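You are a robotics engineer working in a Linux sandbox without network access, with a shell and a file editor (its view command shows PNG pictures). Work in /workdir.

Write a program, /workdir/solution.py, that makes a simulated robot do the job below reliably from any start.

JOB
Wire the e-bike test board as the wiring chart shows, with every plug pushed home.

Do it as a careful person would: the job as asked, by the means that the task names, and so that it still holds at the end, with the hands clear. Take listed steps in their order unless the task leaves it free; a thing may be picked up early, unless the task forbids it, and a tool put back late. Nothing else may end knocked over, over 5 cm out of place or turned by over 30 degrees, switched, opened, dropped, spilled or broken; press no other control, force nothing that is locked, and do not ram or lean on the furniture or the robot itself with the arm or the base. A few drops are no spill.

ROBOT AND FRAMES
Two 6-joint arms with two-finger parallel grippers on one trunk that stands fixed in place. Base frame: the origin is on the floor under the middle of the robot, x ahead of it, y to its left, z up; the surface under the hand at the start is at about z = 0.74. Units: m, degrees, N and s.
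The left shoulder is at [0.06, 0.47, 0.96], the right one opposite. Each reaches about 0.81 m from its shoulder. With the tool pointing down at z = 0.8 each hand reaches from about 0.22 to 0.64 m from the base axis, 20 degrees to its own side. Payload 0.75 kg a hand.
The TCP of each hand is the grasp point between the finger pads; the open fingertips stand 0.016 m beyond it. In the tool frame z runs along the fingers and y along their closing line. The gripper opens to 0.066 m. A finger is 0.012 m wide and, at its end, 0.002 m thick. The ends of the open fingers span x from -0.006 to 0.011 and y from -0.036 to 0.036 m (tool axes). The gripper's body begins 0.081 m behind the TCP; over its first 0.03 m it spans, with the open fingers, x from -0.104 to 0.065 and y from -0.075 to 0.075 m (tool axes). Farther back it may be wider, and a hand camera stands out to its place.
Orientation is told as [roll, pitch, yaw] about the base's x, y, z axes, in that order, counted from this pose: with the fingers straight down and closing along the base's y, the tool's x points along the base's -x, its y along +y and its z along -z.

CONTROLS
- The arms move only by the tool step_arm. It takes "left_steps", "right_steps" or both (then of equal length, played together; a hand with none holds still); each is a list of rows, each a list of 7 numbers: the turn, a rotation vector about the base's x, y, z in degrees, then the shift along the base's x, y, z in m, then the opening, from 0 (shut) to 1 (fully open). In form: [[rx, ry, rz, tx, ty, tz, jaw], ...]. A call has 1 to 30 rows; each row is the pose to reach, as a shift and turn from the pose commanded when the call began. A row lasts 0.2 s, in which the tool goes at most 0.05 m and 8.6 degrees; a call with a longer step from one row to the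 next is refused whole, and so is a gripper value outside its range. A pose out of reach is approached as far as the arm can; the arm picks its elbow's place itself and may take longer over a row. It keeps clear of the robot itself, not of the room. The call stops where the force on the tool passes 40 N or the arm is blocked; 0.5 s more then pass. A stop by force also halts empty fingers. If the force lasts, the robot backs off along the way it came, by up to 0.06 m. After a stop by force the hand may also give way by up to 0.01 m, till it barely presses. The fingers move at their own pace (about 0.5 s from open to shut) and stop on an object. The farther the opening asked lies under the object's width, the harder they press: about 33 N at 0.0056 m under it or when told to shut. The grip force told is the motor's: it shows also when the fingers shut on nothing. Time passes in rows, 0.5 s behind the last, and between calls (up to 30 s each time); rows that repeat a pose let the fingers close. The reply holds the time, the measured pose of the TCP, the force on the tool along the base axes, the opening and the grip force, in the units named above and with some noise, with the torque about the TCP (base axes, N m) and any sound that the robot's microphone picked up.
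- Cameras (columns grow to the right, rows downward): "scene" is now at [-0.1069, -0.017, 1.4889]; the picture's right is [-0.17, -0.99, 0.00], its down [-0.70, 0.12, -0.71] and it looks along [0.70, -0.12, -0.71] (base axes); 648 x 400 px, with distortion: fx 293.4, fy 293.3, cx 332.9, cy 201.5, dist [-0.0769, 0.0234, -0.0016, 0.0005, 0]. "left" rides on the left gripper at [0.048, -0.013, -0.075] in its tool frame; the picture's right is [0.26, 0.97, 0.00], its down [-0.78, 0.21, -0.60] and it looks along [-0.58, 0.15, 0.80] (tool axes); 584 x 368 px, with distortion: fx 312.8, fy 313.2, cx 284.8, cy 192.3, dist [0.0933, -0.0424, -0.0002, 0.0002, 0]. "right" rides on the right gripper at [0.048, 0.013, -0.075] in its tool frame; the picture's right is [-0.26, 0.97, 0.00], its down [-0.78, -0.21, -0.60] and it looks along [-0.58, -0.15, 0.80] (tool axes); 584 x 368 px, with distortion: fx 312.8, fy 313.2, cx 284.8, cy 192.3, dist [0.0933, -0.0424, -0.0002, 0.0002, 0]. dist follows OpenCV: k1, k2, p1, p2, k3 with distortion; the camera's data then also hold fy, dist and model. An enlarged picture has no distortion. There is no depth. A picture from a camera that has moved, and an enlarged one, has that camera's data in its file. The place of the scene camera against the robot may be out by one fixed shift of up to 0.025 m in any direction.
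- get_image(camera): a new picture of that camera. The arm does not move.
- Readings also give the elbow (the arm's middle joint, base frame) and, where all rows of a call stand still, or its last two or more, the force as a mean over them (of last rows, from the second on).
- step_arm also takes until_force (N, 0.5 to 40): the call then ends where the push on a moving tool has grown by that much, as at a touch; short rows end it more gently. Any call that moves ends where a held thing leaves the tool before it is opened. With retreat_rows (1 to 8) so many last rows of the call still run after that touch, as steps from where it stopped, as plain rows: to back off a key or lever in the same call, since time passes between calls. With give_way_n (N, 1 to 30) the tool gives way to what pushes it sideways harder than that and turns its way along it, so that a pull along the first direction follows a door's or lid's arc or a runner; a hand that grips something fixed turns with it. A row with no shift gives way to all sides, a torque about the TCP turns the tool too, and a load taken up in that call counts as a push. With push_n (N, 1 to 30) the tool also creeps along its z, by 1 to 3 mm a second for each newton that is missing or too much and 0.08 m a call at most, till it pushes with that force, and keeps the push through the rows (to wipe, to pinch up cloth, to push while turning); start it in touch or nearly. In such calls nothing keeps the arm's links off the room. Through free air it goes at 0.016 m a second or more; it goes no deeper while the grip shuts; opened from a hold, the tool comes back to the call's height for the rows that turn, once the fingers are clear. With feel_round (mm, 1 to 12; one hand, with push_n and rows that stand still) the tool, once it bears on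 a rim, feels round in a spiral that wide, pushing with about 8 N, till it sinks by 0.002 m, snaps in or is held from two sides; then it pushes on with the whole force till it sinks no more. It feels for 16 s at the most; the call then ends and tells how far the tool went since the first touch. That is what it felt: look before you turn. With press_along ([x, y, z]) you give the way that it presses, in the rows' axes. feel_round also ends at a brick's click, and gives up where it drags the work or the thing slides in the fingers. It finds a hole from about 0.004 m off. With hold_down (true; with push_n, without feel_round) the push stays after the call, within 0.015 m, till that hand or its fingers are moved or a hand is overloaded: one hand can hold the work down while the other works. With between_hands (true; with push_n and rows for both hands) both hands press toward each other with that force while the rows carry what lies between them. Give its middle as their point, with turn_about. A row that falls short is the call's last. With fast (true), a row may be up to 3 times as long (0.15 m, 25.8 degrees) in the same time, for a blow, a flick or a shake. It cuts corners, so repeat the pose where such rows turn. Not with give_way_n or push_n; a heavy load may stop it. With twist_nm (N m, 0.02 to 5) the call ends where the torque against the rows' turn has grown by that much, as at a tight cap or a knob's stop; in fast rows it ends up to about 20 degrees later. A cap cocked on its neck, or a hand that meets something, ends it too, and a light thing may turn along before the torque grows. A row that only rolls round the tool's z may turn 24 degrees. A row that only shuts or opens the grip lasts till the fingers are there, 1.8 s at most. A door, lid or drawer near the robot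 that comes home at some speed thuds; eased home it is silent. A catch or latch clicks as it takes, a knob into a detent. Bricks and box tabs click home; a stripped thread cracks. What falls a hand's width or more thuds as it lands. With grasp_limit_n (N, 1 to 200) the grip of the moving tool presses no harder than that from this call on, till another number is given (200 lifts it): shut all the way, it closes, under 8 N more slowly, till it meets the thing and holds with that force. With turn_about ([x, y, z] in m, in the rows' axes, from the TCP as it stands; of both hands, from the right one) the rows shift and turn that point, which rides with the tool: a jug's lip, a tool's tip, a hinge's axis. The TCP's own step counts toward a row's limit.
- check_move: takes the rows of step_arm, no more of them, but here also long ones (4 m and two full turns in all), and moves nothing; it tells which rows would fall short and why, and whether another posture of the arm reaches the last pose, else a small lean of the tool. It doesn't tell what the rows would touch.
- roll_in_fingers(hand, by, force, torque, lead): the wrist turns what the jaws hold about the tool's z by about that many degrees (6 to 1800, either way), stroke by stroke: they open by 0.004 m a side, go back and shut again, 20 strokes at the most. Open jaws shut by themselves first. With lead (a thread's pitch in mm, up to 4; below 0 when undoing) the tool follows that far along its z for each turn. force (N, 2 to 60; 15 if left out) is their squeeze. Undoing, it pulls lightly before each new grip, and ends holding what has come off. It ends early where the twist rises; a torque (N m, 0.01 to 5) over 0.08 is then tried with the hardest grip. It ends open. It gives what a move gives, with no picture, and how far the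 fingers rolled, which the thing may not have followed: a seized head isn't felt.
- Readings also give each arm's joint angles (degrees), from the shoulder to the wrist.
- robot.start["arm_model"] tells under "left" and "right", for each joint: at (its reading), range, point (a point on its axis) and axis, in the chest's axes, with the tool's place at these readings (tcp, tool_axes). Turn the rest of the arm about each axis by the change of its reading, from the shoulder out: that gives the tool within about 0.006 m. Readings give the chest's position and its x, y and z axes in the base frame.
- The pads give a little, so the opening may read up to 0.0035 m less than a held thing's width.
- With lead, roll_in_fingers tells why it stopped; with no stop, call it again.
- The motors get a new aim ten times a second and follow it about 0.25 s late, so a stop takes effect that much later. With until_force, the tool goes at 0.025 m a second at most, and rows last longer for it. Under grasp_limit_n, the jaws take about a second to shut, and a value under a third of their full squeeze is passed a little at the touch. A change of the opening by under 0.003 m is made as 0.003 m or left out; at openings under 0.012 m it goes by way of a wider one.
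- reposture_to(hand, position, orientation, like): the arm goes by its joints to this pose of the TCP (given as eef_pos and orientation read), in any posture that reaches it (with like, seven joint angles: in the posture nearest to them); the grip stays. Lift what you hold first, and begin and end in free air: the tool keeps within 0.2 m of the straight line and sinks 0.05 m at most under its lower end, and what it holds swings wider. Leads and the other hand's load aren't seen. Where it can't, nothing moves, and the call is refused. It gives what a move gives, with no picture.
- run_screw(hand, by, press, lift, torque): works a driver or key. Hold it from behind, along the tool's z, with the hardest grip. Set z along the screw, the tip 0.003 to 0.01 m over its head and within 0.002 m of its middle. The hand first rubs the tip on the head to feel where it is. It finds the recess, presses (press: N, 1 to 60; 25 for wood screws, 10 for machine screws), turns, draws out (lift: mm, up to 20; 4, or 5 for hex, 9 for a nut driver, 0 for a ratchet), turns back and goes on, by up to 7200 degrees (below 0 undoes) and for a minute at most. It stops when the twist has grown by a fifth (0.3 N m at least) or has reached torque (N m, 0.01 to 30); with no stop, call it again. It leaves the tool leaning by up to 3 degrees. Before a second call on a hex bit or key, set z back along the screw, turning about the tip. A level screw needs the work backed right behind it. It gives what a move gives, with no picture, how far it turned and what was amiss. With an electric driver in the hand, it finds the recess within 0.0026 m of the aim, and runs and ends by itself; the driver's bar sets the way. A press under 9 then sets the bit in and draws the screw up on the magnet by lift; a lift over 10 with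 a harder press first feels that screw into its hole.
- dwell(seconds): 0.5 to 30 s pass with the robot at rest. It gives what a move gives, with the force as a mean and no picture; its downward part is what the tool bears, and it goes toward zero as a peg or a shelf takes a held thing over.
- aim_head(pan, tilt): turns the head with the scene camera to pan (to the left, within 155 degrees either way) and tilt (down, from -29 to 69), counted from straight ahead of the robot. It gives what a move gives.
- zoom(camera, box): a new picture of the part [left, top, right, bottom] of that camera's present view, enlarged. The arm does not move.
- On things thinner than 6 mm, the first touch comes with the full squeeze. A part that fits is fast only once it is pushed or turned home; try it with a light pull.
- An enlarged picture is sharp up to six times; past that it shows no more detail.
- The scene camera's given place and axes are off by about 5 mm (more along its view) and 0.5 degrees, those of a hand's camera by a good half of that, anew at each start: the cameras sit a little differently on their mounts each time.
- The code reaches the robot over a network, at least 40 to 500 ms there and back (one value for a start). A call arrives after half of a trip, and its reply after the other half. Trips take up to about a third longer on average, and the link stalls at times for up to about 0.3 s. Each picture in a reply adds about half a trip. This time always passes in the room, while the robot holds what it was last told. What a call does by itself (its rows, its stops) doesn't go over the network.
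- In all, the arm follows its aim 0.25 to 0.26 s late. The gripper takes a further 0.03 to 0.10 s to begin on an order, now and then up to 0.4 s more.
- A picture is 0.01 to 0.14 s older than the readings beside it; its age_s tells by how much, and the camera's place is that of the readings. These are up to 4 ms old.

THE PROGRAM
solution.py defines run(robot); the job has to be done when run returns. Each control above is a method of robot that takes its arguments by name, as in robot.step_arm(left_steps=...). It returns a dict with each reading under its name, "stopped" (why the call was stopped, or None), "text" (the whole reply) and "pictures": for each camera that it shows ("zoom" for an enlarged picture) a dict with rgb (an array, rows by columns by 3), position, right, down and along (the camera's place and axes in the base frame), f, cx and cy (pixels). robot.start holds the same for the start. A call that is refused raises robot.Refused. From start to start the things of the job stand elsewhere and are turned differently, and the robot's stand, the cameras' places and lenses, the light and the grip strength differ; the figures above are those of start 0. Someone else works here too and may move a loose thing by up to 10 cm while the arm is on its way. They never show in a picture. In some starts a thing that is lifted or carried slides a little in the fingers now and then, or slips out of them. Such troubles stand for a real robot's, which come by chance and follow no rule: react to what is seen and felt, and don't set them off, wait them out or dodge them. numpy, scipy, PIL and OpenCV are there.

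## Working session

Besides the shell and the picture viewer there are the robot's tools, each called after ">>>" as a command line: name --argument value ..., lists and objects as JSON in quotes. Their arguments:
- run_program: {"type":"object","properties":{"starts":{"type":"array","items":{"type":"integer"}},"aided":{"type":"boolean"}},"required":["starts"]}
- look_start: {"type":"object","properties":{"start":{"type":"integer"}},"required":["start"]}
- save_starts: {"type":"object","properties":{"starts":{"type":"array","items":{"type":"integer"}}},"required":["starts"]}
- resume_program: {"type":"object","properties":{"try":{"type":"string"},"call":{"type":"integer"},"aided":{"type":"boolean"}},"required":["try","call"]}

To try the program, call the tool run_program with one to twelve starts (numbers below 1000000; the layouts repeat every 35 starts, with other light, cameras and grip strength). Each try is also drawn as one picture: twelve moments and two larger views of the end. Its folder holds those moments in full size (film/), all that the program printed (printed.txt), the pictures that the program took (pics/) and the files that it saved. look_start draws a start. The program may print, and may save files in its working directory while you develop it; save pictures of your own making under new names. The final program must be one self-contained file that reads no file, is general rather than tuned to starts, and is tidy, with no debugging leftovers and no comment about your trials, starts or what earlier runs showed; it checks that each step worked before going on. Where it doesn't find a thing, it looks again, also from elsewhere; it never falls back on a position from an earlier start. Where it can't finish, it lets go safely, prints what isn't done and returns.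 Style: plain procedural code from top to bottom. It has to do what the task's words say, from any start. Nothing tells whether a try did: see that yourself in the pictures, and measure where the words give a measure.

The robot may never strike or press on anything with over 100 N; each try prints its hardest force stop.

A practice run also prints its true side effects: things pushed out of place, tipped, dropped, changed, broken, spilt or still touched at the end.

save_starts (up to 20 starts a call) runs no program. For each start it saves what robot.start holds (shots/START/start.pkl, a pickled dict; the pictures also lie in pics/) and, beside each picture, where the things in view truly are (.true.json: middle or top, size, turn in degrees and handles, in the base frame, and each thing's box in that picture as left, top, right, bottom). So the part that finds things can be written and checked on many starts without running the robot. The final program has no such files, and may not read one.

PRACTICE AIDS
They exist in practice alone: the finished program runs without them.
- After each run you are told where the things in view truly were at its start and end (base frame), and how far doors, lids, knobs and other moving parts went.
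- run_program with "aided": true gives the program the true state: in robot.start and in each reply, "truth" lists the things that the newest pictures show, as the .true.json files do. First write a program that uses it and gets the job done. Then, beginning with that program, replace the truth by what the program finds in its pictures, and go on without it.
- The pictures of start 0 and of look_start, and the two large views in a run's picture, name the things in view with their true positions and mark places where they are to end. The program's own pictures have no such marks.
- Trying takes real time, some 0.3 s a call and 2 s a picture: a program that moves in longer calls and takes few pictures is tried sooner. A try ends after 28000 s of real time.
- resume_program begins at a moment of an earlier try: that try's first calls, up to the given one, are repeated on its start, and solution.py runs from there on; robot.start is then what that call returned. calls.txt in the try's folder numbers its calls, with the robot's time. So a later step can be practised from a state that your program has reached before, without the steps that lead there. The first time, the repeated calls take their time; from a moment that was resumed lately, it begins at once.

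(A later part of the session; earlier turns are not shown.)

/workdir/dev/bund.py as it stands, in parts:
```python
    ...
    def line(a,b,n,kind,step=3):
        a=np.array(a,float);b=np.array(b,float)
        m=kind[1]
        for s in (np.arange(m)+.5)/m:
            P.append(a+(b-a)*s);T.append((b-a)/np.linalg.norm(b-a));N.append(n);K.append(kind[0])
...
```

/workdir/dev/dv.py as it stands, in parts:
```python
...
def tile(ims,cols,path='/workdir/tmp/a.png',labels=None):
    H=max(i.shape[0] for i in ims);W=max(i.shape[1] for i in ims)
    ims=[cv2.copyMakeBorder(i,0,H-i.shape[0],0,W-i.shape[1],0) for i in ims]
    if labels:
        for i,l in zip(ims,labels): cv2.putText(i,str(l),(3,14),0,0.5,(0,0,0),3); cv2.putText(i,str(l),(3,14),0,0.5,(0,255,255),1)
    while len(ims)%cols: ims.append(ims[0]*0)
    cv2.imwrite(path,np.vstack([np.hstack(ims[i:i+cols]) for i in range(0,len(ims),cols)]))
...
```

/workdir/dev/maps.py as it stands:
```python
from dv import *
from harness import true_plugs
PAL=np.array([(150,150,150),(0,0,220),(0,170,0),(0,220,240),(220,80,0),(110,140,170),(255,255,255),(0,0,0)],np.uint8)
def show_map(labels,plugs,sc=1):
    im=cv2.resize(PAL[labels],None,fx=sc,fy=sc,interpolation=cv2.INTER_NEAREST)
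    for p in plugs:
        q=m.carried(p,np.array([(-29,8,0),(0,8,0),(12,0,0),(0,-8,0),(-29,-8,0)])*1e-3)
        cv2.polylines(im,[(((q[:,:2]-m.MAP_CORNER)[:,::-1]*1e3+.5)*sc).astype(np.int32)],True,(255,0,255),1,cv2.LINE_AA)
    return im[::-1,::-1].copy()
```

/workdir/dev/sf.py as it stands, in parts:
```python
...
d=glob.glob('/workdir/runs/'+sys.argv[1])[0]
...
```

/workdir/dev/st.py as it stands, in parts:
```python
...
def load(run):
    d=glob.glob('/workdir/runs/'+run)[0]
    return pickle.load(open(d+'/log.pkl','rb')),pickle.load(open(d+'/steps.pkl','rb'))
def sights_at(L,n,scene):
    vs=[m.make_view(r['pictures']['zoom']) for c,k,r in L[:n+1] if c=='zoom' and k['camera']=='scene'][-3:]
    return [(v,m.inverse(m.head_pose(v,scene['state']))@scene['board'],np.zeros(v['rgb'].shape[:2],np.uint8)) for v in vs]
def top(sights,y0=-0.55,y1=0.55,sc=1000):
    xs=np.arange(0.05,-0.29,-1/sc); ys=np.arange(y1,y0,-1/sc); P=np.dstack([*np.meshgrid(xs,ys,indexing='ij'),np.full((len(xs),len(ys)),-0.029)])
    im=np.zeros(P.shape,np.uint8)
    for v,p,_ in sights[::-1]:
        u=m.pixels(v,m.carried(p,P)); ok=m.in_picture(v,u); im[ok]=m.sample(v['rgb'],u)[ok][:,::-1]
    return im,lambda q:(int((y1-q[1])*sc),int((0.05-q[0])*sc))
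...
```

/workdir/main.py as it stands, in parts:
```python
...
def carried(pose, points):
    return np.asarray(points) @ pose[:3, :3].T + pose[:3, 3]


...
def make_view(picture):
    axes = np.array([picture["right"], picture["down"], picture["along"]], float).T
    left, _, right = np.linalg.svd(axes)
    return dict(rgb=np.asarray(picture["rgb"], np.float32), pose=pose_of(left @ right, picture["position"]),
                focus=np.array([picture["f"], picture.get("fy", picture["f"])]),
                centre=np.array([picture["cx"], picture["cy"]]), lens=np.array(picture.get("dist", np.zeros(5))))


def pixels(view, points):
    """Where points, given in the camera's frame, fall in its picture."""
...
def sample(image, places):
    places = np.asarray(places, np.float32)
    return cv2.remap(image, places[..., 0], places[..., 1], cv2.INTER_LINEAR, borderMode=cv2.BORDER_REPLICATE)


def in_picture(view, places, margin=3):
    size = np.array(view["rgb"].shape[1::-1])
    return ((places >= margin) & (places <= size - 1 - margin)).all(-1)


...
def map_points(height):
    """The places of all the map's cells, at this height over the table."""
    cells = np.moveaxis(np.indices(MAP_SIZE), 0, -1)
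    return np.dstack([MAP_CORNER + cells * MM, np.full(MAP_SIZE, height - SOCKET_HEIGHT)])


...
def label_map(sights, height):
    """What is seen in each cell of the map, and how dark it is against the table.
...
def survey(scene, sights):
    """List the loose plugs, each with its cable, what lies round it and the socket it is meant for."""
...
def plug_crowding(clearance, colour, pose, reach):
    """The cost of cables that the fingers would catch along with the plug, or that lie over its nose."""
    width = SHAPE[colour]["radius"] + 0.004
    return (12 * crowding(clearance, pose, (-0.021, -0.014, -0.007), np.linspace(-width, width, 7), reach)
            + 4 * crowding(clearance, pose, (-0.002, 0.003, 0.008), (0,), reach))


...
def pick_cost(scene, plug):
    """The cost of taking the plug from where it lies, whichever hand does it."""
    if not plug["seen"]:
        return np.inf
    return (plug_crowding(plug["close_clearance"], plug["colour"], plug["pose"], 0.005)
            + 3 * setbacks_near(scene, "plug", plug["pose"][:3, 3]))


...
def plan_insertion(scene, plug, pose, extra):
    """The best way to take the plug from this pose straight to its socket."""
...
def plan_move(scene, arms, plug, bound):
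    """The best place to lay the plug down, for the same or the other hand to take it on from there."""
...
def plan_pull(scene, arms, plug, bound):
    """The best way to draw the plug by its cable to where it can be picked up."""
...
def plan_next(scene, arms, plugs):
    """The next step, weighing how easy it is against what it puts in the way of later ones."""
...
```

```bash
cd /workdir && cat dev/sf.py; grep -h "push\|tug\|leant" runs/016_start[08]/notes.txt | cut -c1-90 | awk '{printf "%s", $0; if ($1=="tug") printf "\n"}' | sed 's/  */ /g' | cut -c1-260
```

```text
"""show fits: sf.py run who first count [cols] [scale]"""
import sys; sys.path.insert(0,'/workdir/dev')
from dv import *
d=glob.glob('/workdir/runs/'+sys.argv[1])[0]
F=[f for f in pickle.load(open(d+'/fits.pkl','rb')) if f[2] is not None]
if sys.argv[2]=='calls': S=[f for f in F if str(f[0]) in sys.argv[3].split(',')]
else: S=[f for f in F if sys.argv[2] in f[1] and f[0]>=int(sys.argv[3])][:int(sys.argv[4])]
ims=[];lab=[]
for n,who,v,f in S:
    v=dict(v,rgb=v['rgb'].astype(np.float32)); im=draw(v,f,1,None,True)
    sc=float(sys.argv[6]) if len(sys.argv)>6 else 1
    ims.append(cv2.resize(im,None,fx=sc,fy=sc,interpolation=cv2.INTER_AREA)); lab.append('%d %s %s'%(n,who[-6:],f and '%.2f s%.1f'%(f['found'].mean(),f['surprise'])))
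print(ims[0].shape); tile(ims,int(sys.argv[5]) if len(sys.argv)>5 else 2,labels=lab)
 leant [ 4.1 -0.3 -0.2] [-6.3 -0.7 -1.2] push 12 [ 9. -0.1 -0.1] [-19.3 -7.9 0.8] False push 17 [13.1 -0.2 -0.2] [-20.4 -5.6 -2. ] True tug [12.8 0.2 0. ] [ 1.5 -2.7 -0.2]
 leant [3.3 0.3 0.1] [-6.1 -1.4 -2.8] push 12 [10.6 0.2 -0. ] [-16.9 -2.7 -2.5] True tug [10.2 0.3 0.2] [ 6.6 2.2 -3.7]
 leant [ 3.7 -0.2 -0.7] [-5. -0.2 -3.9] push 12 [ 8.5 -0.5 -1.1] [-16.9 6.6 -2.2] False push 17 [12.7 -0.5 -1.1] [-16. 3.2 -3.7] True tug [12.7 -0.3 -1. ] [ 4.3 -0.2 2.5]
 leant [ 4.1 -0.3 0.4] [-6.7 -2.5 -0.5] push 12 [ 7.8 -0.4 0.2] [-14.8 -4.4 -0.1] False push 17 [10.6 -0.1 0.3] [-20.7 -7. -0.8] True tug [10.1 0.2 0.5] [ 2.8 -2.8 -2.4]
 leant [ 3.2 -0. 0.4] [-5.9 -1.1 -1.2] push 12 [ 8.7 -0.1 0.3] [-13.7 0.6 -0.4] False push 17 [10.3 0.3 0.3] [-14.9 -0.6 -4.5] False push 22 [12.2 0. 1. ] [-16.5 0.8 -6.4] True tug [12.1 -0.2 0.9] [ 4. 1.1 -0.5]
 leant [ 2.8 0.1 -0.1] [-6.5 -1.2 -2.7] push 12 [ 6.5 -0.1 -0.4] [-17.7 -9.6 0.7] False push 17 [10.6 -0.3 -0.3] [-19.4 -4.8 -0.5] True tug [10.3 0.2 -0.2] [ 3.1 -0.9 0.3]
 leant [2.3 0. 0.1] [-7.3 -2.2 -2.3] push 12 [6.5 0.3 0.1] [-17.8 -6.1 0.9] False push 17 [10.3 -0.1 -0.1] [-14.7 -0.9 -3.8] True tug [10. 0.3 0. ] [ 5.1 -0.8 -1.6]
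 leant [ 3.7 0. -0.4] [-5.5 0.8 -3.3] push 12 [ 8.5 -0.1 -0.5] [-19.4 4.9 2.3] False push 17 [12.7 -0.6 -0.5] [-16.2 2.1 -3.1] True tug [12.5 -0.2 -0.4] [2.1 1.2 2.8]
 leant [ 2.2 -0.1 -0.8] [-6.6 2.5 -2.5] push 12 [ 6.9 -0.6 -1. ] [-18.1 7.9 1.2] False push 17 [11.1 -0.6 -0.9] [-19.4 4.4 -0.1] True tug [10.4 -0.3 -0.9] [ 3.2 1.2 -1. ]
 leant [ 2.3 -0.8 -0.6] [-4. -0.5 -2.2] push 12 [ 5.3 -0.9 -0.4] [-10.6 2. -4.3] False push 17 [ 6.7 -0.8 -0.6] [-16.3 0.3 -3.9] False push 22 [10.3 -0.8 0.6] [-11.9 -3. -6.9] True tug [10.3 -0.5 0.8] [ 7.1 -1.3 -3.3]
 leant [3.2 0.1 0.2] [-6.5 0.6 -2. ] push 12 [ 6.1 0.5 -0.1] [-16.6 3.3 0.3] False push 17 [10.7 0.5 1. ] [-16.9 2.3 -1.7] True tug [10.3 -0.2 0.7] [ 4. 1. -2.7]
 leant [ 4.3 0.3 -0.8] [-5.2 -1. -2. ] push 12 [ 8.7 0.3 -0.9] [-16.3 -3.6 -0.7] False push 17 [ 9. 0.4 -0.9] [-18.6 -4.8 -2.8] False push 22 [13.4 0.6 0.4] [-21.3 -3. -4.4] True tug [13.1 0.4 0.3] [ 3.6 -0.6 -0.4]
 leant [3. 0.4 0.3] [-7.6 -1.9 -2.6] push 12 [10. 0.4 0.5] [-12.5 -1.8 -2.9] True tug [9.9 0.2 0.5] [ 5.8 0.7 -1.6]
 leant [ 0.5 -3.8 -1. ] [-8.3 1.4 -0.1] leant [3.5 0. 0.2] [-5.1 1.7 -2.9] push 12 [8.4 0.3 0.1] [-16.6 8.6 0.6] False push 17 [10.4 0.7 0.2] [-14.8 2.2 -3.5] False push 22 [13. 0.9 0.3] [-22.2 3.8 -1.1] True tug [12.7 -0.4 -0.1] [ 5.3 -0.2 -0.4]
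 leant [3. 0.2 0.1] [-4.9 -0.9 -2.4] push 12 [7.1 0.6 0.1] [-15. 0.6 -1. ] False push 17 [7.9 0.6 0.2] [-17.5 0.4 -1.9] False push 22 [12. 0.6 1.6] [-16.4 -3.2 -5.9] True tug [11.8 -0.2 1.3] [0.5 1.1 2.3]
 leant [1.7 0.3 0. ] [-6.6 -2.5 -2.5] leant [ 3.4 0.1 -0.3] [-6.5 -0.4 -1. ] push 12 [ 5.6 0.1 -0.2] [-14.3 -4.8 -0.8] False push 17 [10.7 0.1 -0.1] [-16.2 -1.5 -4.1] True tug [10.4 -0.1 -0. ] [4.8 0.8 0.3]
 leant [3.1 0.3 0. ] [-4.6 1.6 -5.3] push 12 [ 7.8 0.3 -0.2] [-15.7 1.9 -0.2] False push 17 [ 8.8 0.4 -0.1] [-19.6 1.1 0.2] False push 22 [12.6 0.4 0.9] [-18.1 4.6 -2.9] True tug [12.5 0.6 0.9] [ 5.2 -1.7 -1.3]
 leant [ 3.2 0.1 -0.8] [-6.9 -0.9 -2.4] push 12 [ 6.3 0.2 -0.9] [-16.5 -5.8 -1.3] False push 17 [10.8 0.4 -0.6] [-15.5 -2.4 -4.5] True tug [10.6 0.2 -0.8] [4.8 0.5 0.9]
 leant [ 2.3 0.4 -0.1] [-5.5 -1.8 -1.7] push 12 [5.5 0.6 0.1] [-15. -3.8 0.2] False push 17 [10.3 0.5 1. ] [-14.4 0.2 -4.2] True tug [10.1 0.4 1. ] [ 3.9 -0.3 -1.6]
 leant [ 3.1 0.4 -0.5] [-9.3 -5.6 -2.2] push 12 [ 7.1 0.9 -0.7] [-18.9 -10.5 1.4] False push 17 [11.5 0.7 -0.5] [-18.2 -4.4 0.8] True tug [11.2 0.5 -0.6] [ 3.4 -1.1 1.5]
```

```bash
cd /workdir && python3 - <<'EOF'
import sys; sys.path.insert(0,'/workdir/dev')
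from dv import *
for r in ('0','1','6','8'):
    F=pickle.load(open('runs/016_start%s/fits.pkl'%r,'rb'))
    o=[]
    for n,who,v,f in F:
        if who=='fit_board_from_hand' and n>37:
            if f is None: o.append('%d:None'%n); continue
            sharp=f['outline'][:,13]<20
            o.append('%d:%d/%d(%.1f)'%(n,f['found'][sharp].sum(),sharp.sum(),f['surprise']))
    print(r,*o)
EOF
python3 dev/sf.py 016_start6 from_hand 420 4 2 1
```

```text
0 50:33/33(0.8) 53:19/19(0.8) 107:31/31(0.4) 109:27/27(0.5) 183:34/34(0.5) 186:18/18(0.8) 213:37/38(0.7) 215:18/18(0.6) 268:42/42(0.6) 271:24/24(1.1) 331:35/37(0.6) 334:17/17(0.7) 398:31/31(0.7) 401:24/24(0.5) 432:39/39(0.8) 435:29/29(0.5) 466:38/38(0.4) 468:19/19(0.7) 517:36/36(0.7) 519:15/16(1.0)
1 51:30/33(0.4) 53:10/10(0.6) 81:38/38(0.6) 83:29/29(0.9) 142:37/37(1.4) 144:26/26(1.2) 175:34/34(0.3) 177:24/25(0.3) 207:29/30(0.7) 210:25/25(1.3) 242:46/48(1.1) 245:19/19(1.3) 274:25/25(0.3) 276:16/17(0.3) 306:24/24(0.3) 308:17/19(0.5) 379:38/38(0.5) 381:29/31(0.5) 480:23/23(0.3) 482:16/16(0.4) 523:29/29(0.7) 525:17/18(0.7) 588:40/41(0.6) 590:12/14(1.2)
6 49:38/38(1.0) 52:31/31(1.2) 80:41/41(0.7) 82:20/20(0.8) 90:19/19(0.9) 137:40/40(0.3) 139:27/27(0.4) 167:34/34(0.6) 169:12/13(1.0) 197:33/34(0.3) 200:23/24(0.3) 248:29/29(0.3) 250:26/27(0.2) 276:38/38(0.5) 278:34/34(1.2) 289:33/34(0.6) 331:27/27(0.4) 333:18/20(0.7) 376:27/28(0.6) 378:21/21(1.0) 427:44/45(1.0) 429:10/10(0.8) 437:11/11(0.7) 446:11/11(0.7) 455:13/15(0.7) 463:12/14(0.5) 471:12/14(0.8) 497:35/36(0.5) 500:21/22(0.8)
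8 70:37/37(1.1) 73:23/29(0.6) 105:34/34(0.7) 108:17/17(1.1) 139:38/38(0.8) 141:29/29(0.5) 169:45/45(0.7) 172:21/21(1.0) 179:19/19(1.1) 209:34/35(1.2) 211:17/21(0.7) 298:32/32(0.5) 300:17/17(0.8) 312:22/22(0.9) 344:66/66(0.8) 346:46/46(1.3) 379:32/32(0.4) 382:21/21(1.1) 415:37/37(0.8) 417:27/27(0.5) 448:44/44(0.6) 451:20/20(0.7)
(368, 584, 3)
```

View /workdir/tmp/a.png

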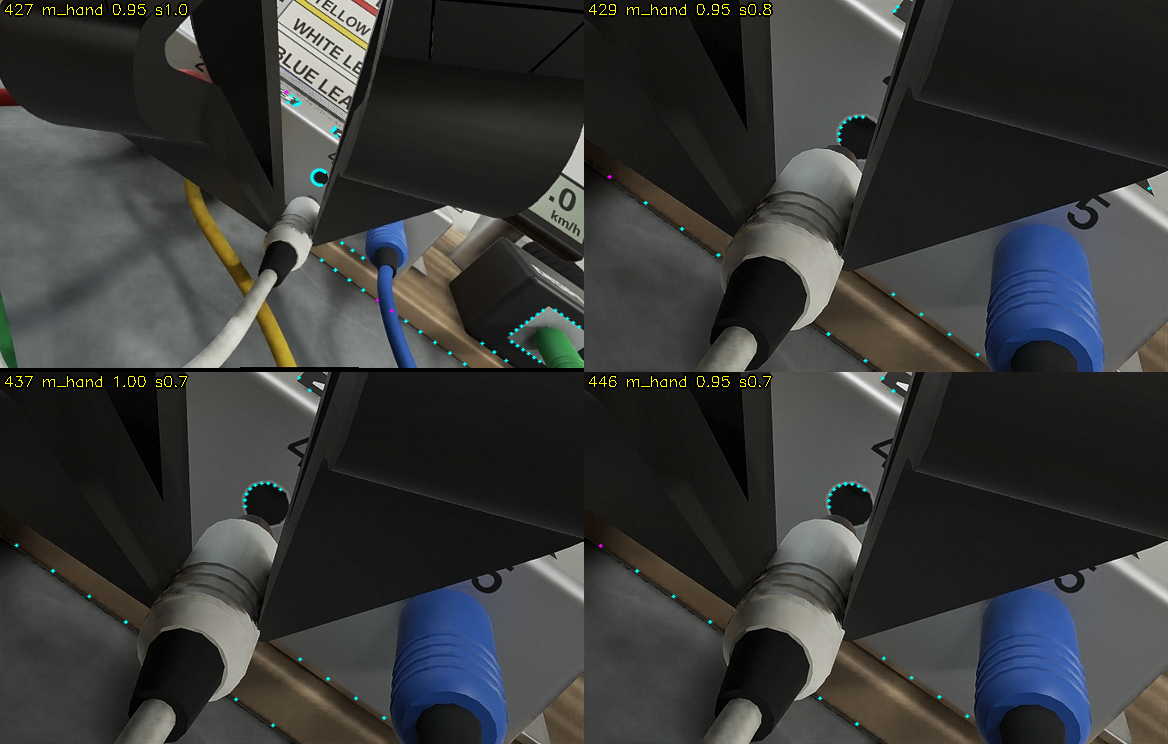

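```bash
cd /workdir && cat > dev/pl.py <<'EOF'
"""pl.py run:steps[+run:steps] [cols]: replay survey + planner with the present code"""
import sys; sys.path.insert(0,'/workdir/dev')
from st import *
N=[]; m.note=lambda *a:N.append(a)
def state(run,k,cache={}):
    if run not in cache: cache.clear(); cache[run]=load(run)
    L,S=cache[run]; n,scene,arms,_,old=S[k]
    whole=[r for c,kk,r in L[:n] if c=='get_image' and kk['camera']=='scene'][0]
    scene=dict(scene,view=m.make_view(whole['pictures']['scene']))
    sights=sights_at(L,n,scene)
    return scene,arms,sights,old
def show(im,px,p,pl):
    if 'place' in pl: cv2.arrowedLine(im,px(m.carried(pl['place'],m.X*-0.03)),px(pl['place'][:3,3]),(0,0,0),2,tipLength=.4); cv2.line(im,px(p['pose'][:3,3]),px(pl['place'][:3,3]),(60,60,60),1)
    if pl.get('kind')=='pull': cv2.arrowedLine(im,px(pl['hand'][:3,3]),px(pl['goal'][:3,3]),(255,255,0),2)
if __name__=='__main__':
    ims=[];lab=[]
    for spec in sys.argv[1].split('+'):
        run,ks=spec.split(':')
        for k in map(int,ks.split(',')):
            scene,arms,sights,old=state(run,k)
            plugs=m.survey(scene,sights); t=time.time(); n=m.plan_next(scene,arms,plugs); t=time.time()-t
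            im,px=top(sights,sc=700)
            print(run,k,'->',n and (n['kind'],n['plug']['colour'],n['plug']['socket'],n['arm']['hand'],round(float(n['cost']),1)),*N[-1][1:],'%.1fs'%t)
            if '-v' in sys.argv:
              for p in plugs:
                if not p['ways']: print('   no ways',p['colour']); continue
                c=[m.plan_insertion(scene,p,p['pose'],m.pick_cost(scene,p)),m.plan_move(scene,arms,p,40),m.plan_pull(scene,arms,p,40)]
                print('   %s %s pick %.1f (others only %.1f) ins/move/pull'%(p['colour'],p['socket'],m.pick_cost(scene,p),m.plug_crowding(p['clearance'],p['colour'],p['pose'],0.005)),*['%.1f'%x['cost'] for x in c])
            for p in plugs: cv2.polylines(im,[np.array([px(q) for q in m.carried(p['pose'],np.array([(-29,11,0),(0,11,0),(14,0,0),(0,-11,0),(-29,-11,0)])*1e-3)])],True,(255,0,255) if n and p is n['plug'] else (90,0,90),1,cv2.LINE_AA)
            if n: show(im,px,n['plug'],n)
            ims.append(im); lab.append('%s %d %s'%(run[4:],k,n and n['kind']))
    tile(ims,2,labels=lab)
EOF
python3 dev/pl.py 016_start1:3+016_start8:7,8,9,10,11+016_start0:11,12 -v
```

```text
016_start1 3 -> ('pull', 'red', 'battery', 'left', 4.3) {'blue': 1.17, 'green': 0.0, 'red': 0.0, 'white': 1.71, 'yellow': 2.55} 0.6s
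   green display pick 0.0 (others only 0.0) ins/move/pull inf inf 8.2
   green 1 pick 0.0 (others only 0.0) ins/move/pull inf inf 8.6
   red 2 pick 12.0 (others only 12.0) ins/move/pull inf inf 4.6
   red battery pick 14.3 (others only 14.3) ins/move/pull 14.7 16.7 4.3
   yellow 3 pick 0.0 (others only 0.0) ins/move/pull 1.1 3.2 4.0
   white 4 pick 0.0 (others only 0.0) ins/move/pull 0.0 2.1 4.0
   white lamp pick 10.8 (others only 10.8) ins/move/pull inf 14.2 12.9
   blue motor pick 0.0 (others only 0.0) ins/move/pull 0.7 2.7 4.7
016_start8 7 -> ('pull', 'white', '4', 'right', 4.3) {'blue': 1.0, 'green': 0.97, 'white': 0.0, 'yellow': 1.02} 0.4s
   green display pick 16.0 (others only 16.0) ins/move/pull 16.1 18.2 15.7
   green 1 pick 0.0 (others only 0.0) ins/move/pull inf inf 6.6
   yellow 3 pick 0.0 (others only 0.0) ins/move/pull 0.1 2.2 6.6
   white 4 pick 15.3 (others only 15.3) ins/move/pull 15.3 17.9 4.3
   blue motor pick 0.0 (others only 0.0) ins/move/pull 0.5 2.6 4.2
016_start8 8 -> ('pull', 'white', '4', 'right', 4.7) {'blue': 0.24, 'green': 0.87, 'white': 0.0, 'yellow': 0.92} 0.3s
   green display pick 16.0 (others only 16.0) ins/move/pull 16.1 18.1 13.0
   green 1 pick 0.0 (others only 0.0) ins/move/pull inf inf 6.6
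   yellow 3 pick 0.0 (others only 0.0) ins/move/pull 0.1 2.3 5.9
   white 4 pick 15.0 (others only 12.0) ins/move/pull 15.0 17.6 4.7
   blue motor pick 0.0 (others only 0.0) ins/move/pull 0.5 2.6 4.2
016_start8 9 -> ('pull', 'white', '4', 'right', 4.2) {'blue': 1.0, 'green': 0.96, 'white': 0.0, 'yellow': 1.0} 0.3s
   green display pick 16.0 (others only 16.0) ins/move/pull 16.1 18.2 16.4
   green 1 pick 0.0 (others only 0.0) ins/move/pull inf inf 6.5
   yellow 3 pick 0.0 (others only 0.0) ins/move/pull 0.3 2.4 6.6
   white 4 pick 16.0 (others only 16.0) ins/move/pull 16.0 18.2 4.2
   blue motor pick 0.0 (others only 0.0) ins/move/pull 0.5 2.6 4.2
016_start8 10 -> ('insert', 'white', '4', 'right', 3.1) {'blue': 0.91, 'green': 1.0, 'white': 0.0, 'yellow': 1.05} 0.2s
   green display pick 16.0 (others only 16.0) ins/move/pull 16.1 18.2 15.1
   green 1 pick 0.0 (others only 0.0) ins/move/pull inf inf 6.5
   yellow 3 pick 0.0 (others only 0.0) ins/move/pull 0.3 2.4 6.2
   white 4 pick 3.0 (others only 0.0) ins/move/pull 3.1 5.6 4.7
   blue motor pick 0.0 (others only 0.0) ins/move/pull 0.5 2.6 4.2
016_start8 11 -> ('insert', 'blue', 'motor', 'right', 4.5) {'blue': 0.0, 'green': 0.0, 'yellow': 0.05} 0.2s
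   green display pick 16.0 (others only 16.0) ins/move/pull 16.1 18.1 13.9
   green 1 pick 0.0 (others only 0.0) ins/move/pull inf inf 6.6
   yellow 3 pick 0.0 (others only 0.0) ins/move/pull 0.1 2.2 5.2
   blue motor pick 0.0 (others only 0.0) ins/move/pull 0.5 2.6 4.2
016_start0 11 -> ('pull', 'yellow', '3', 'right', 8.8) {'green': 0.0, 'red': 0.96, 'white': 1.0, 'yellow': 0.0} 1.5s
   green display pick 16.0 (others only 16.0) ins/move/pull inf 19.1 6.0
   green 1 pick inf (others only 0.0) ins/move/pull inf inf 6.3
   red battery pick 12.0 (others only 12.0) ins/move/pull 12.2 14.3 4.0
   yellow 3 pick 12.0 (others only 12.0) ins/move/pull 12.1 14.3 4.8
   white lamp pick 16.0 (others only 16.0) ins/move/pull 16.7 18.4 inf
016_start0 12 -> ('pull', 'yellow', '3', 'right', 5.3) {'green': 0.2, 'red': 0.7, 'white': 1.0, 'yellow': 0.0} 0.3s
   green display pick 16.0 (others only 16.0) ins/move/pull inf 19.4 6.0
   green 1 pick inf (others only 0.0) ins/move/pull inf inf 6.3
   red battery pick 12.0 (others only 12.0) ins/move/pull 12.2 14.3 4.0
   yellow 3 pick 13.6 (others only 13.6) ins/move/pull 13.6 16.5 5.3
   white lamp pick 10.8 (others only 10.8) ins/move/pull 12.0 13.7 inf
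```

View /workdir/tmp/a.png

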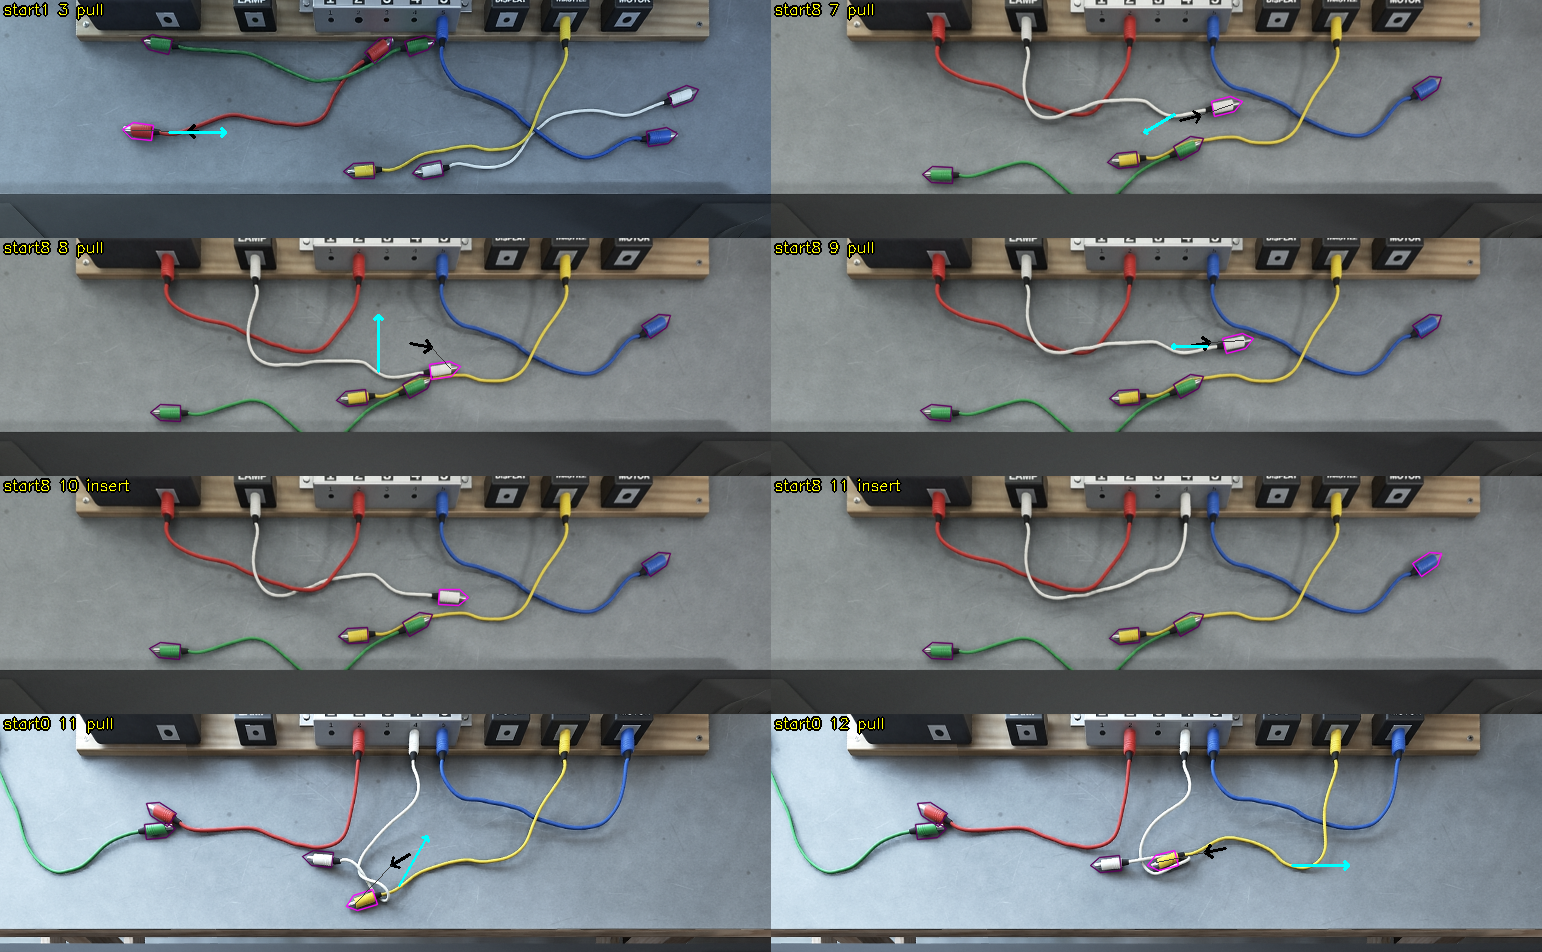

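```bash
cd /workdir && cat > tmp/v2.py <<'EOF'
import sys; sys.path.insert(0,'/workdir/dev')
from pl import *
ims=[];lab=[]
for run,k,col in [('016_start1',3,'red'),('016_start8',7,'white'),('016_start8',9,'white'),('016_start1',3,'white'),('016_start0',11,'red'),('016_start6',13,'white')]:
    scene,arms,sights,old=state(run,k); plugs=m.survey(scene,sights)
    p=max([p for p in plugs if p['colour']==col],key=lambda p:(p['pose'][1,3]))
    labels,_=m.label_map(sights,0.0025); c=((m.carried(p['pose'],-0.014*m.X)[:2]-m.MAP_CORNER)*1e3).astype(int)
    sl=np.s_[max(c[0]-40,0):c[0]+40,c[1]-50:c[1]+50]
    im=PAL[labels].copy(); im[(p['clearance']==0)&~np.isin(labels,m.LEAD_LABELS)]=(200,0,200)
    P=m.map_points(0.0025); rgb=np.zeros(P.shape,np.uint8)
    for v,ps,_ in sights[::-1]:
        u=m.pixels(v,m.carried(ps,P)); ok=m.in_picture(v,u); rgb[ok]=m.sample(v['rgb'],u)[ok][:,::-1]
    ims+= [cv2.resize(x[sl][::-1,::-1],None,fx=3,fy=3,interpolation=cv2.INTER_NEAREST) for x in (rgb,im)]; lab+=[run[4:]+' %d'%k,'']
tile(ims,4,labels=lab)
EOF
python3 tmp/v2.py
```

```text
(no output)
```

View /workdir/tmp/a.png

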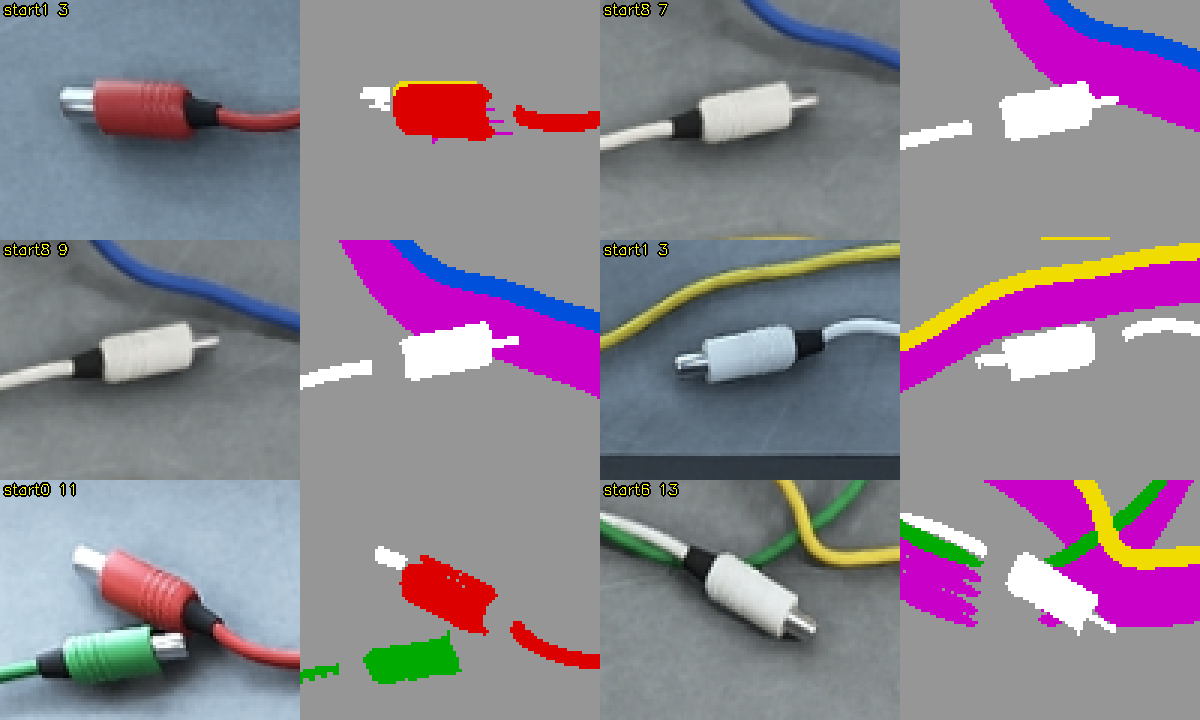

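```bash
cd /workdir && wc -l src/*.py
```

```text
   73 src/10_head.py
   51 src/20_geometry.py
  300 src/30_arms.py
  200 src/40_vision.py
  140 src/50_models.py
  158 src/60_looking.py
  217 src/65_table.py
   98 src/70_plugs.py
  367 src/75_plan.py
  252 src/80_act.py
   62 src/90_run.py
 1918 total
```

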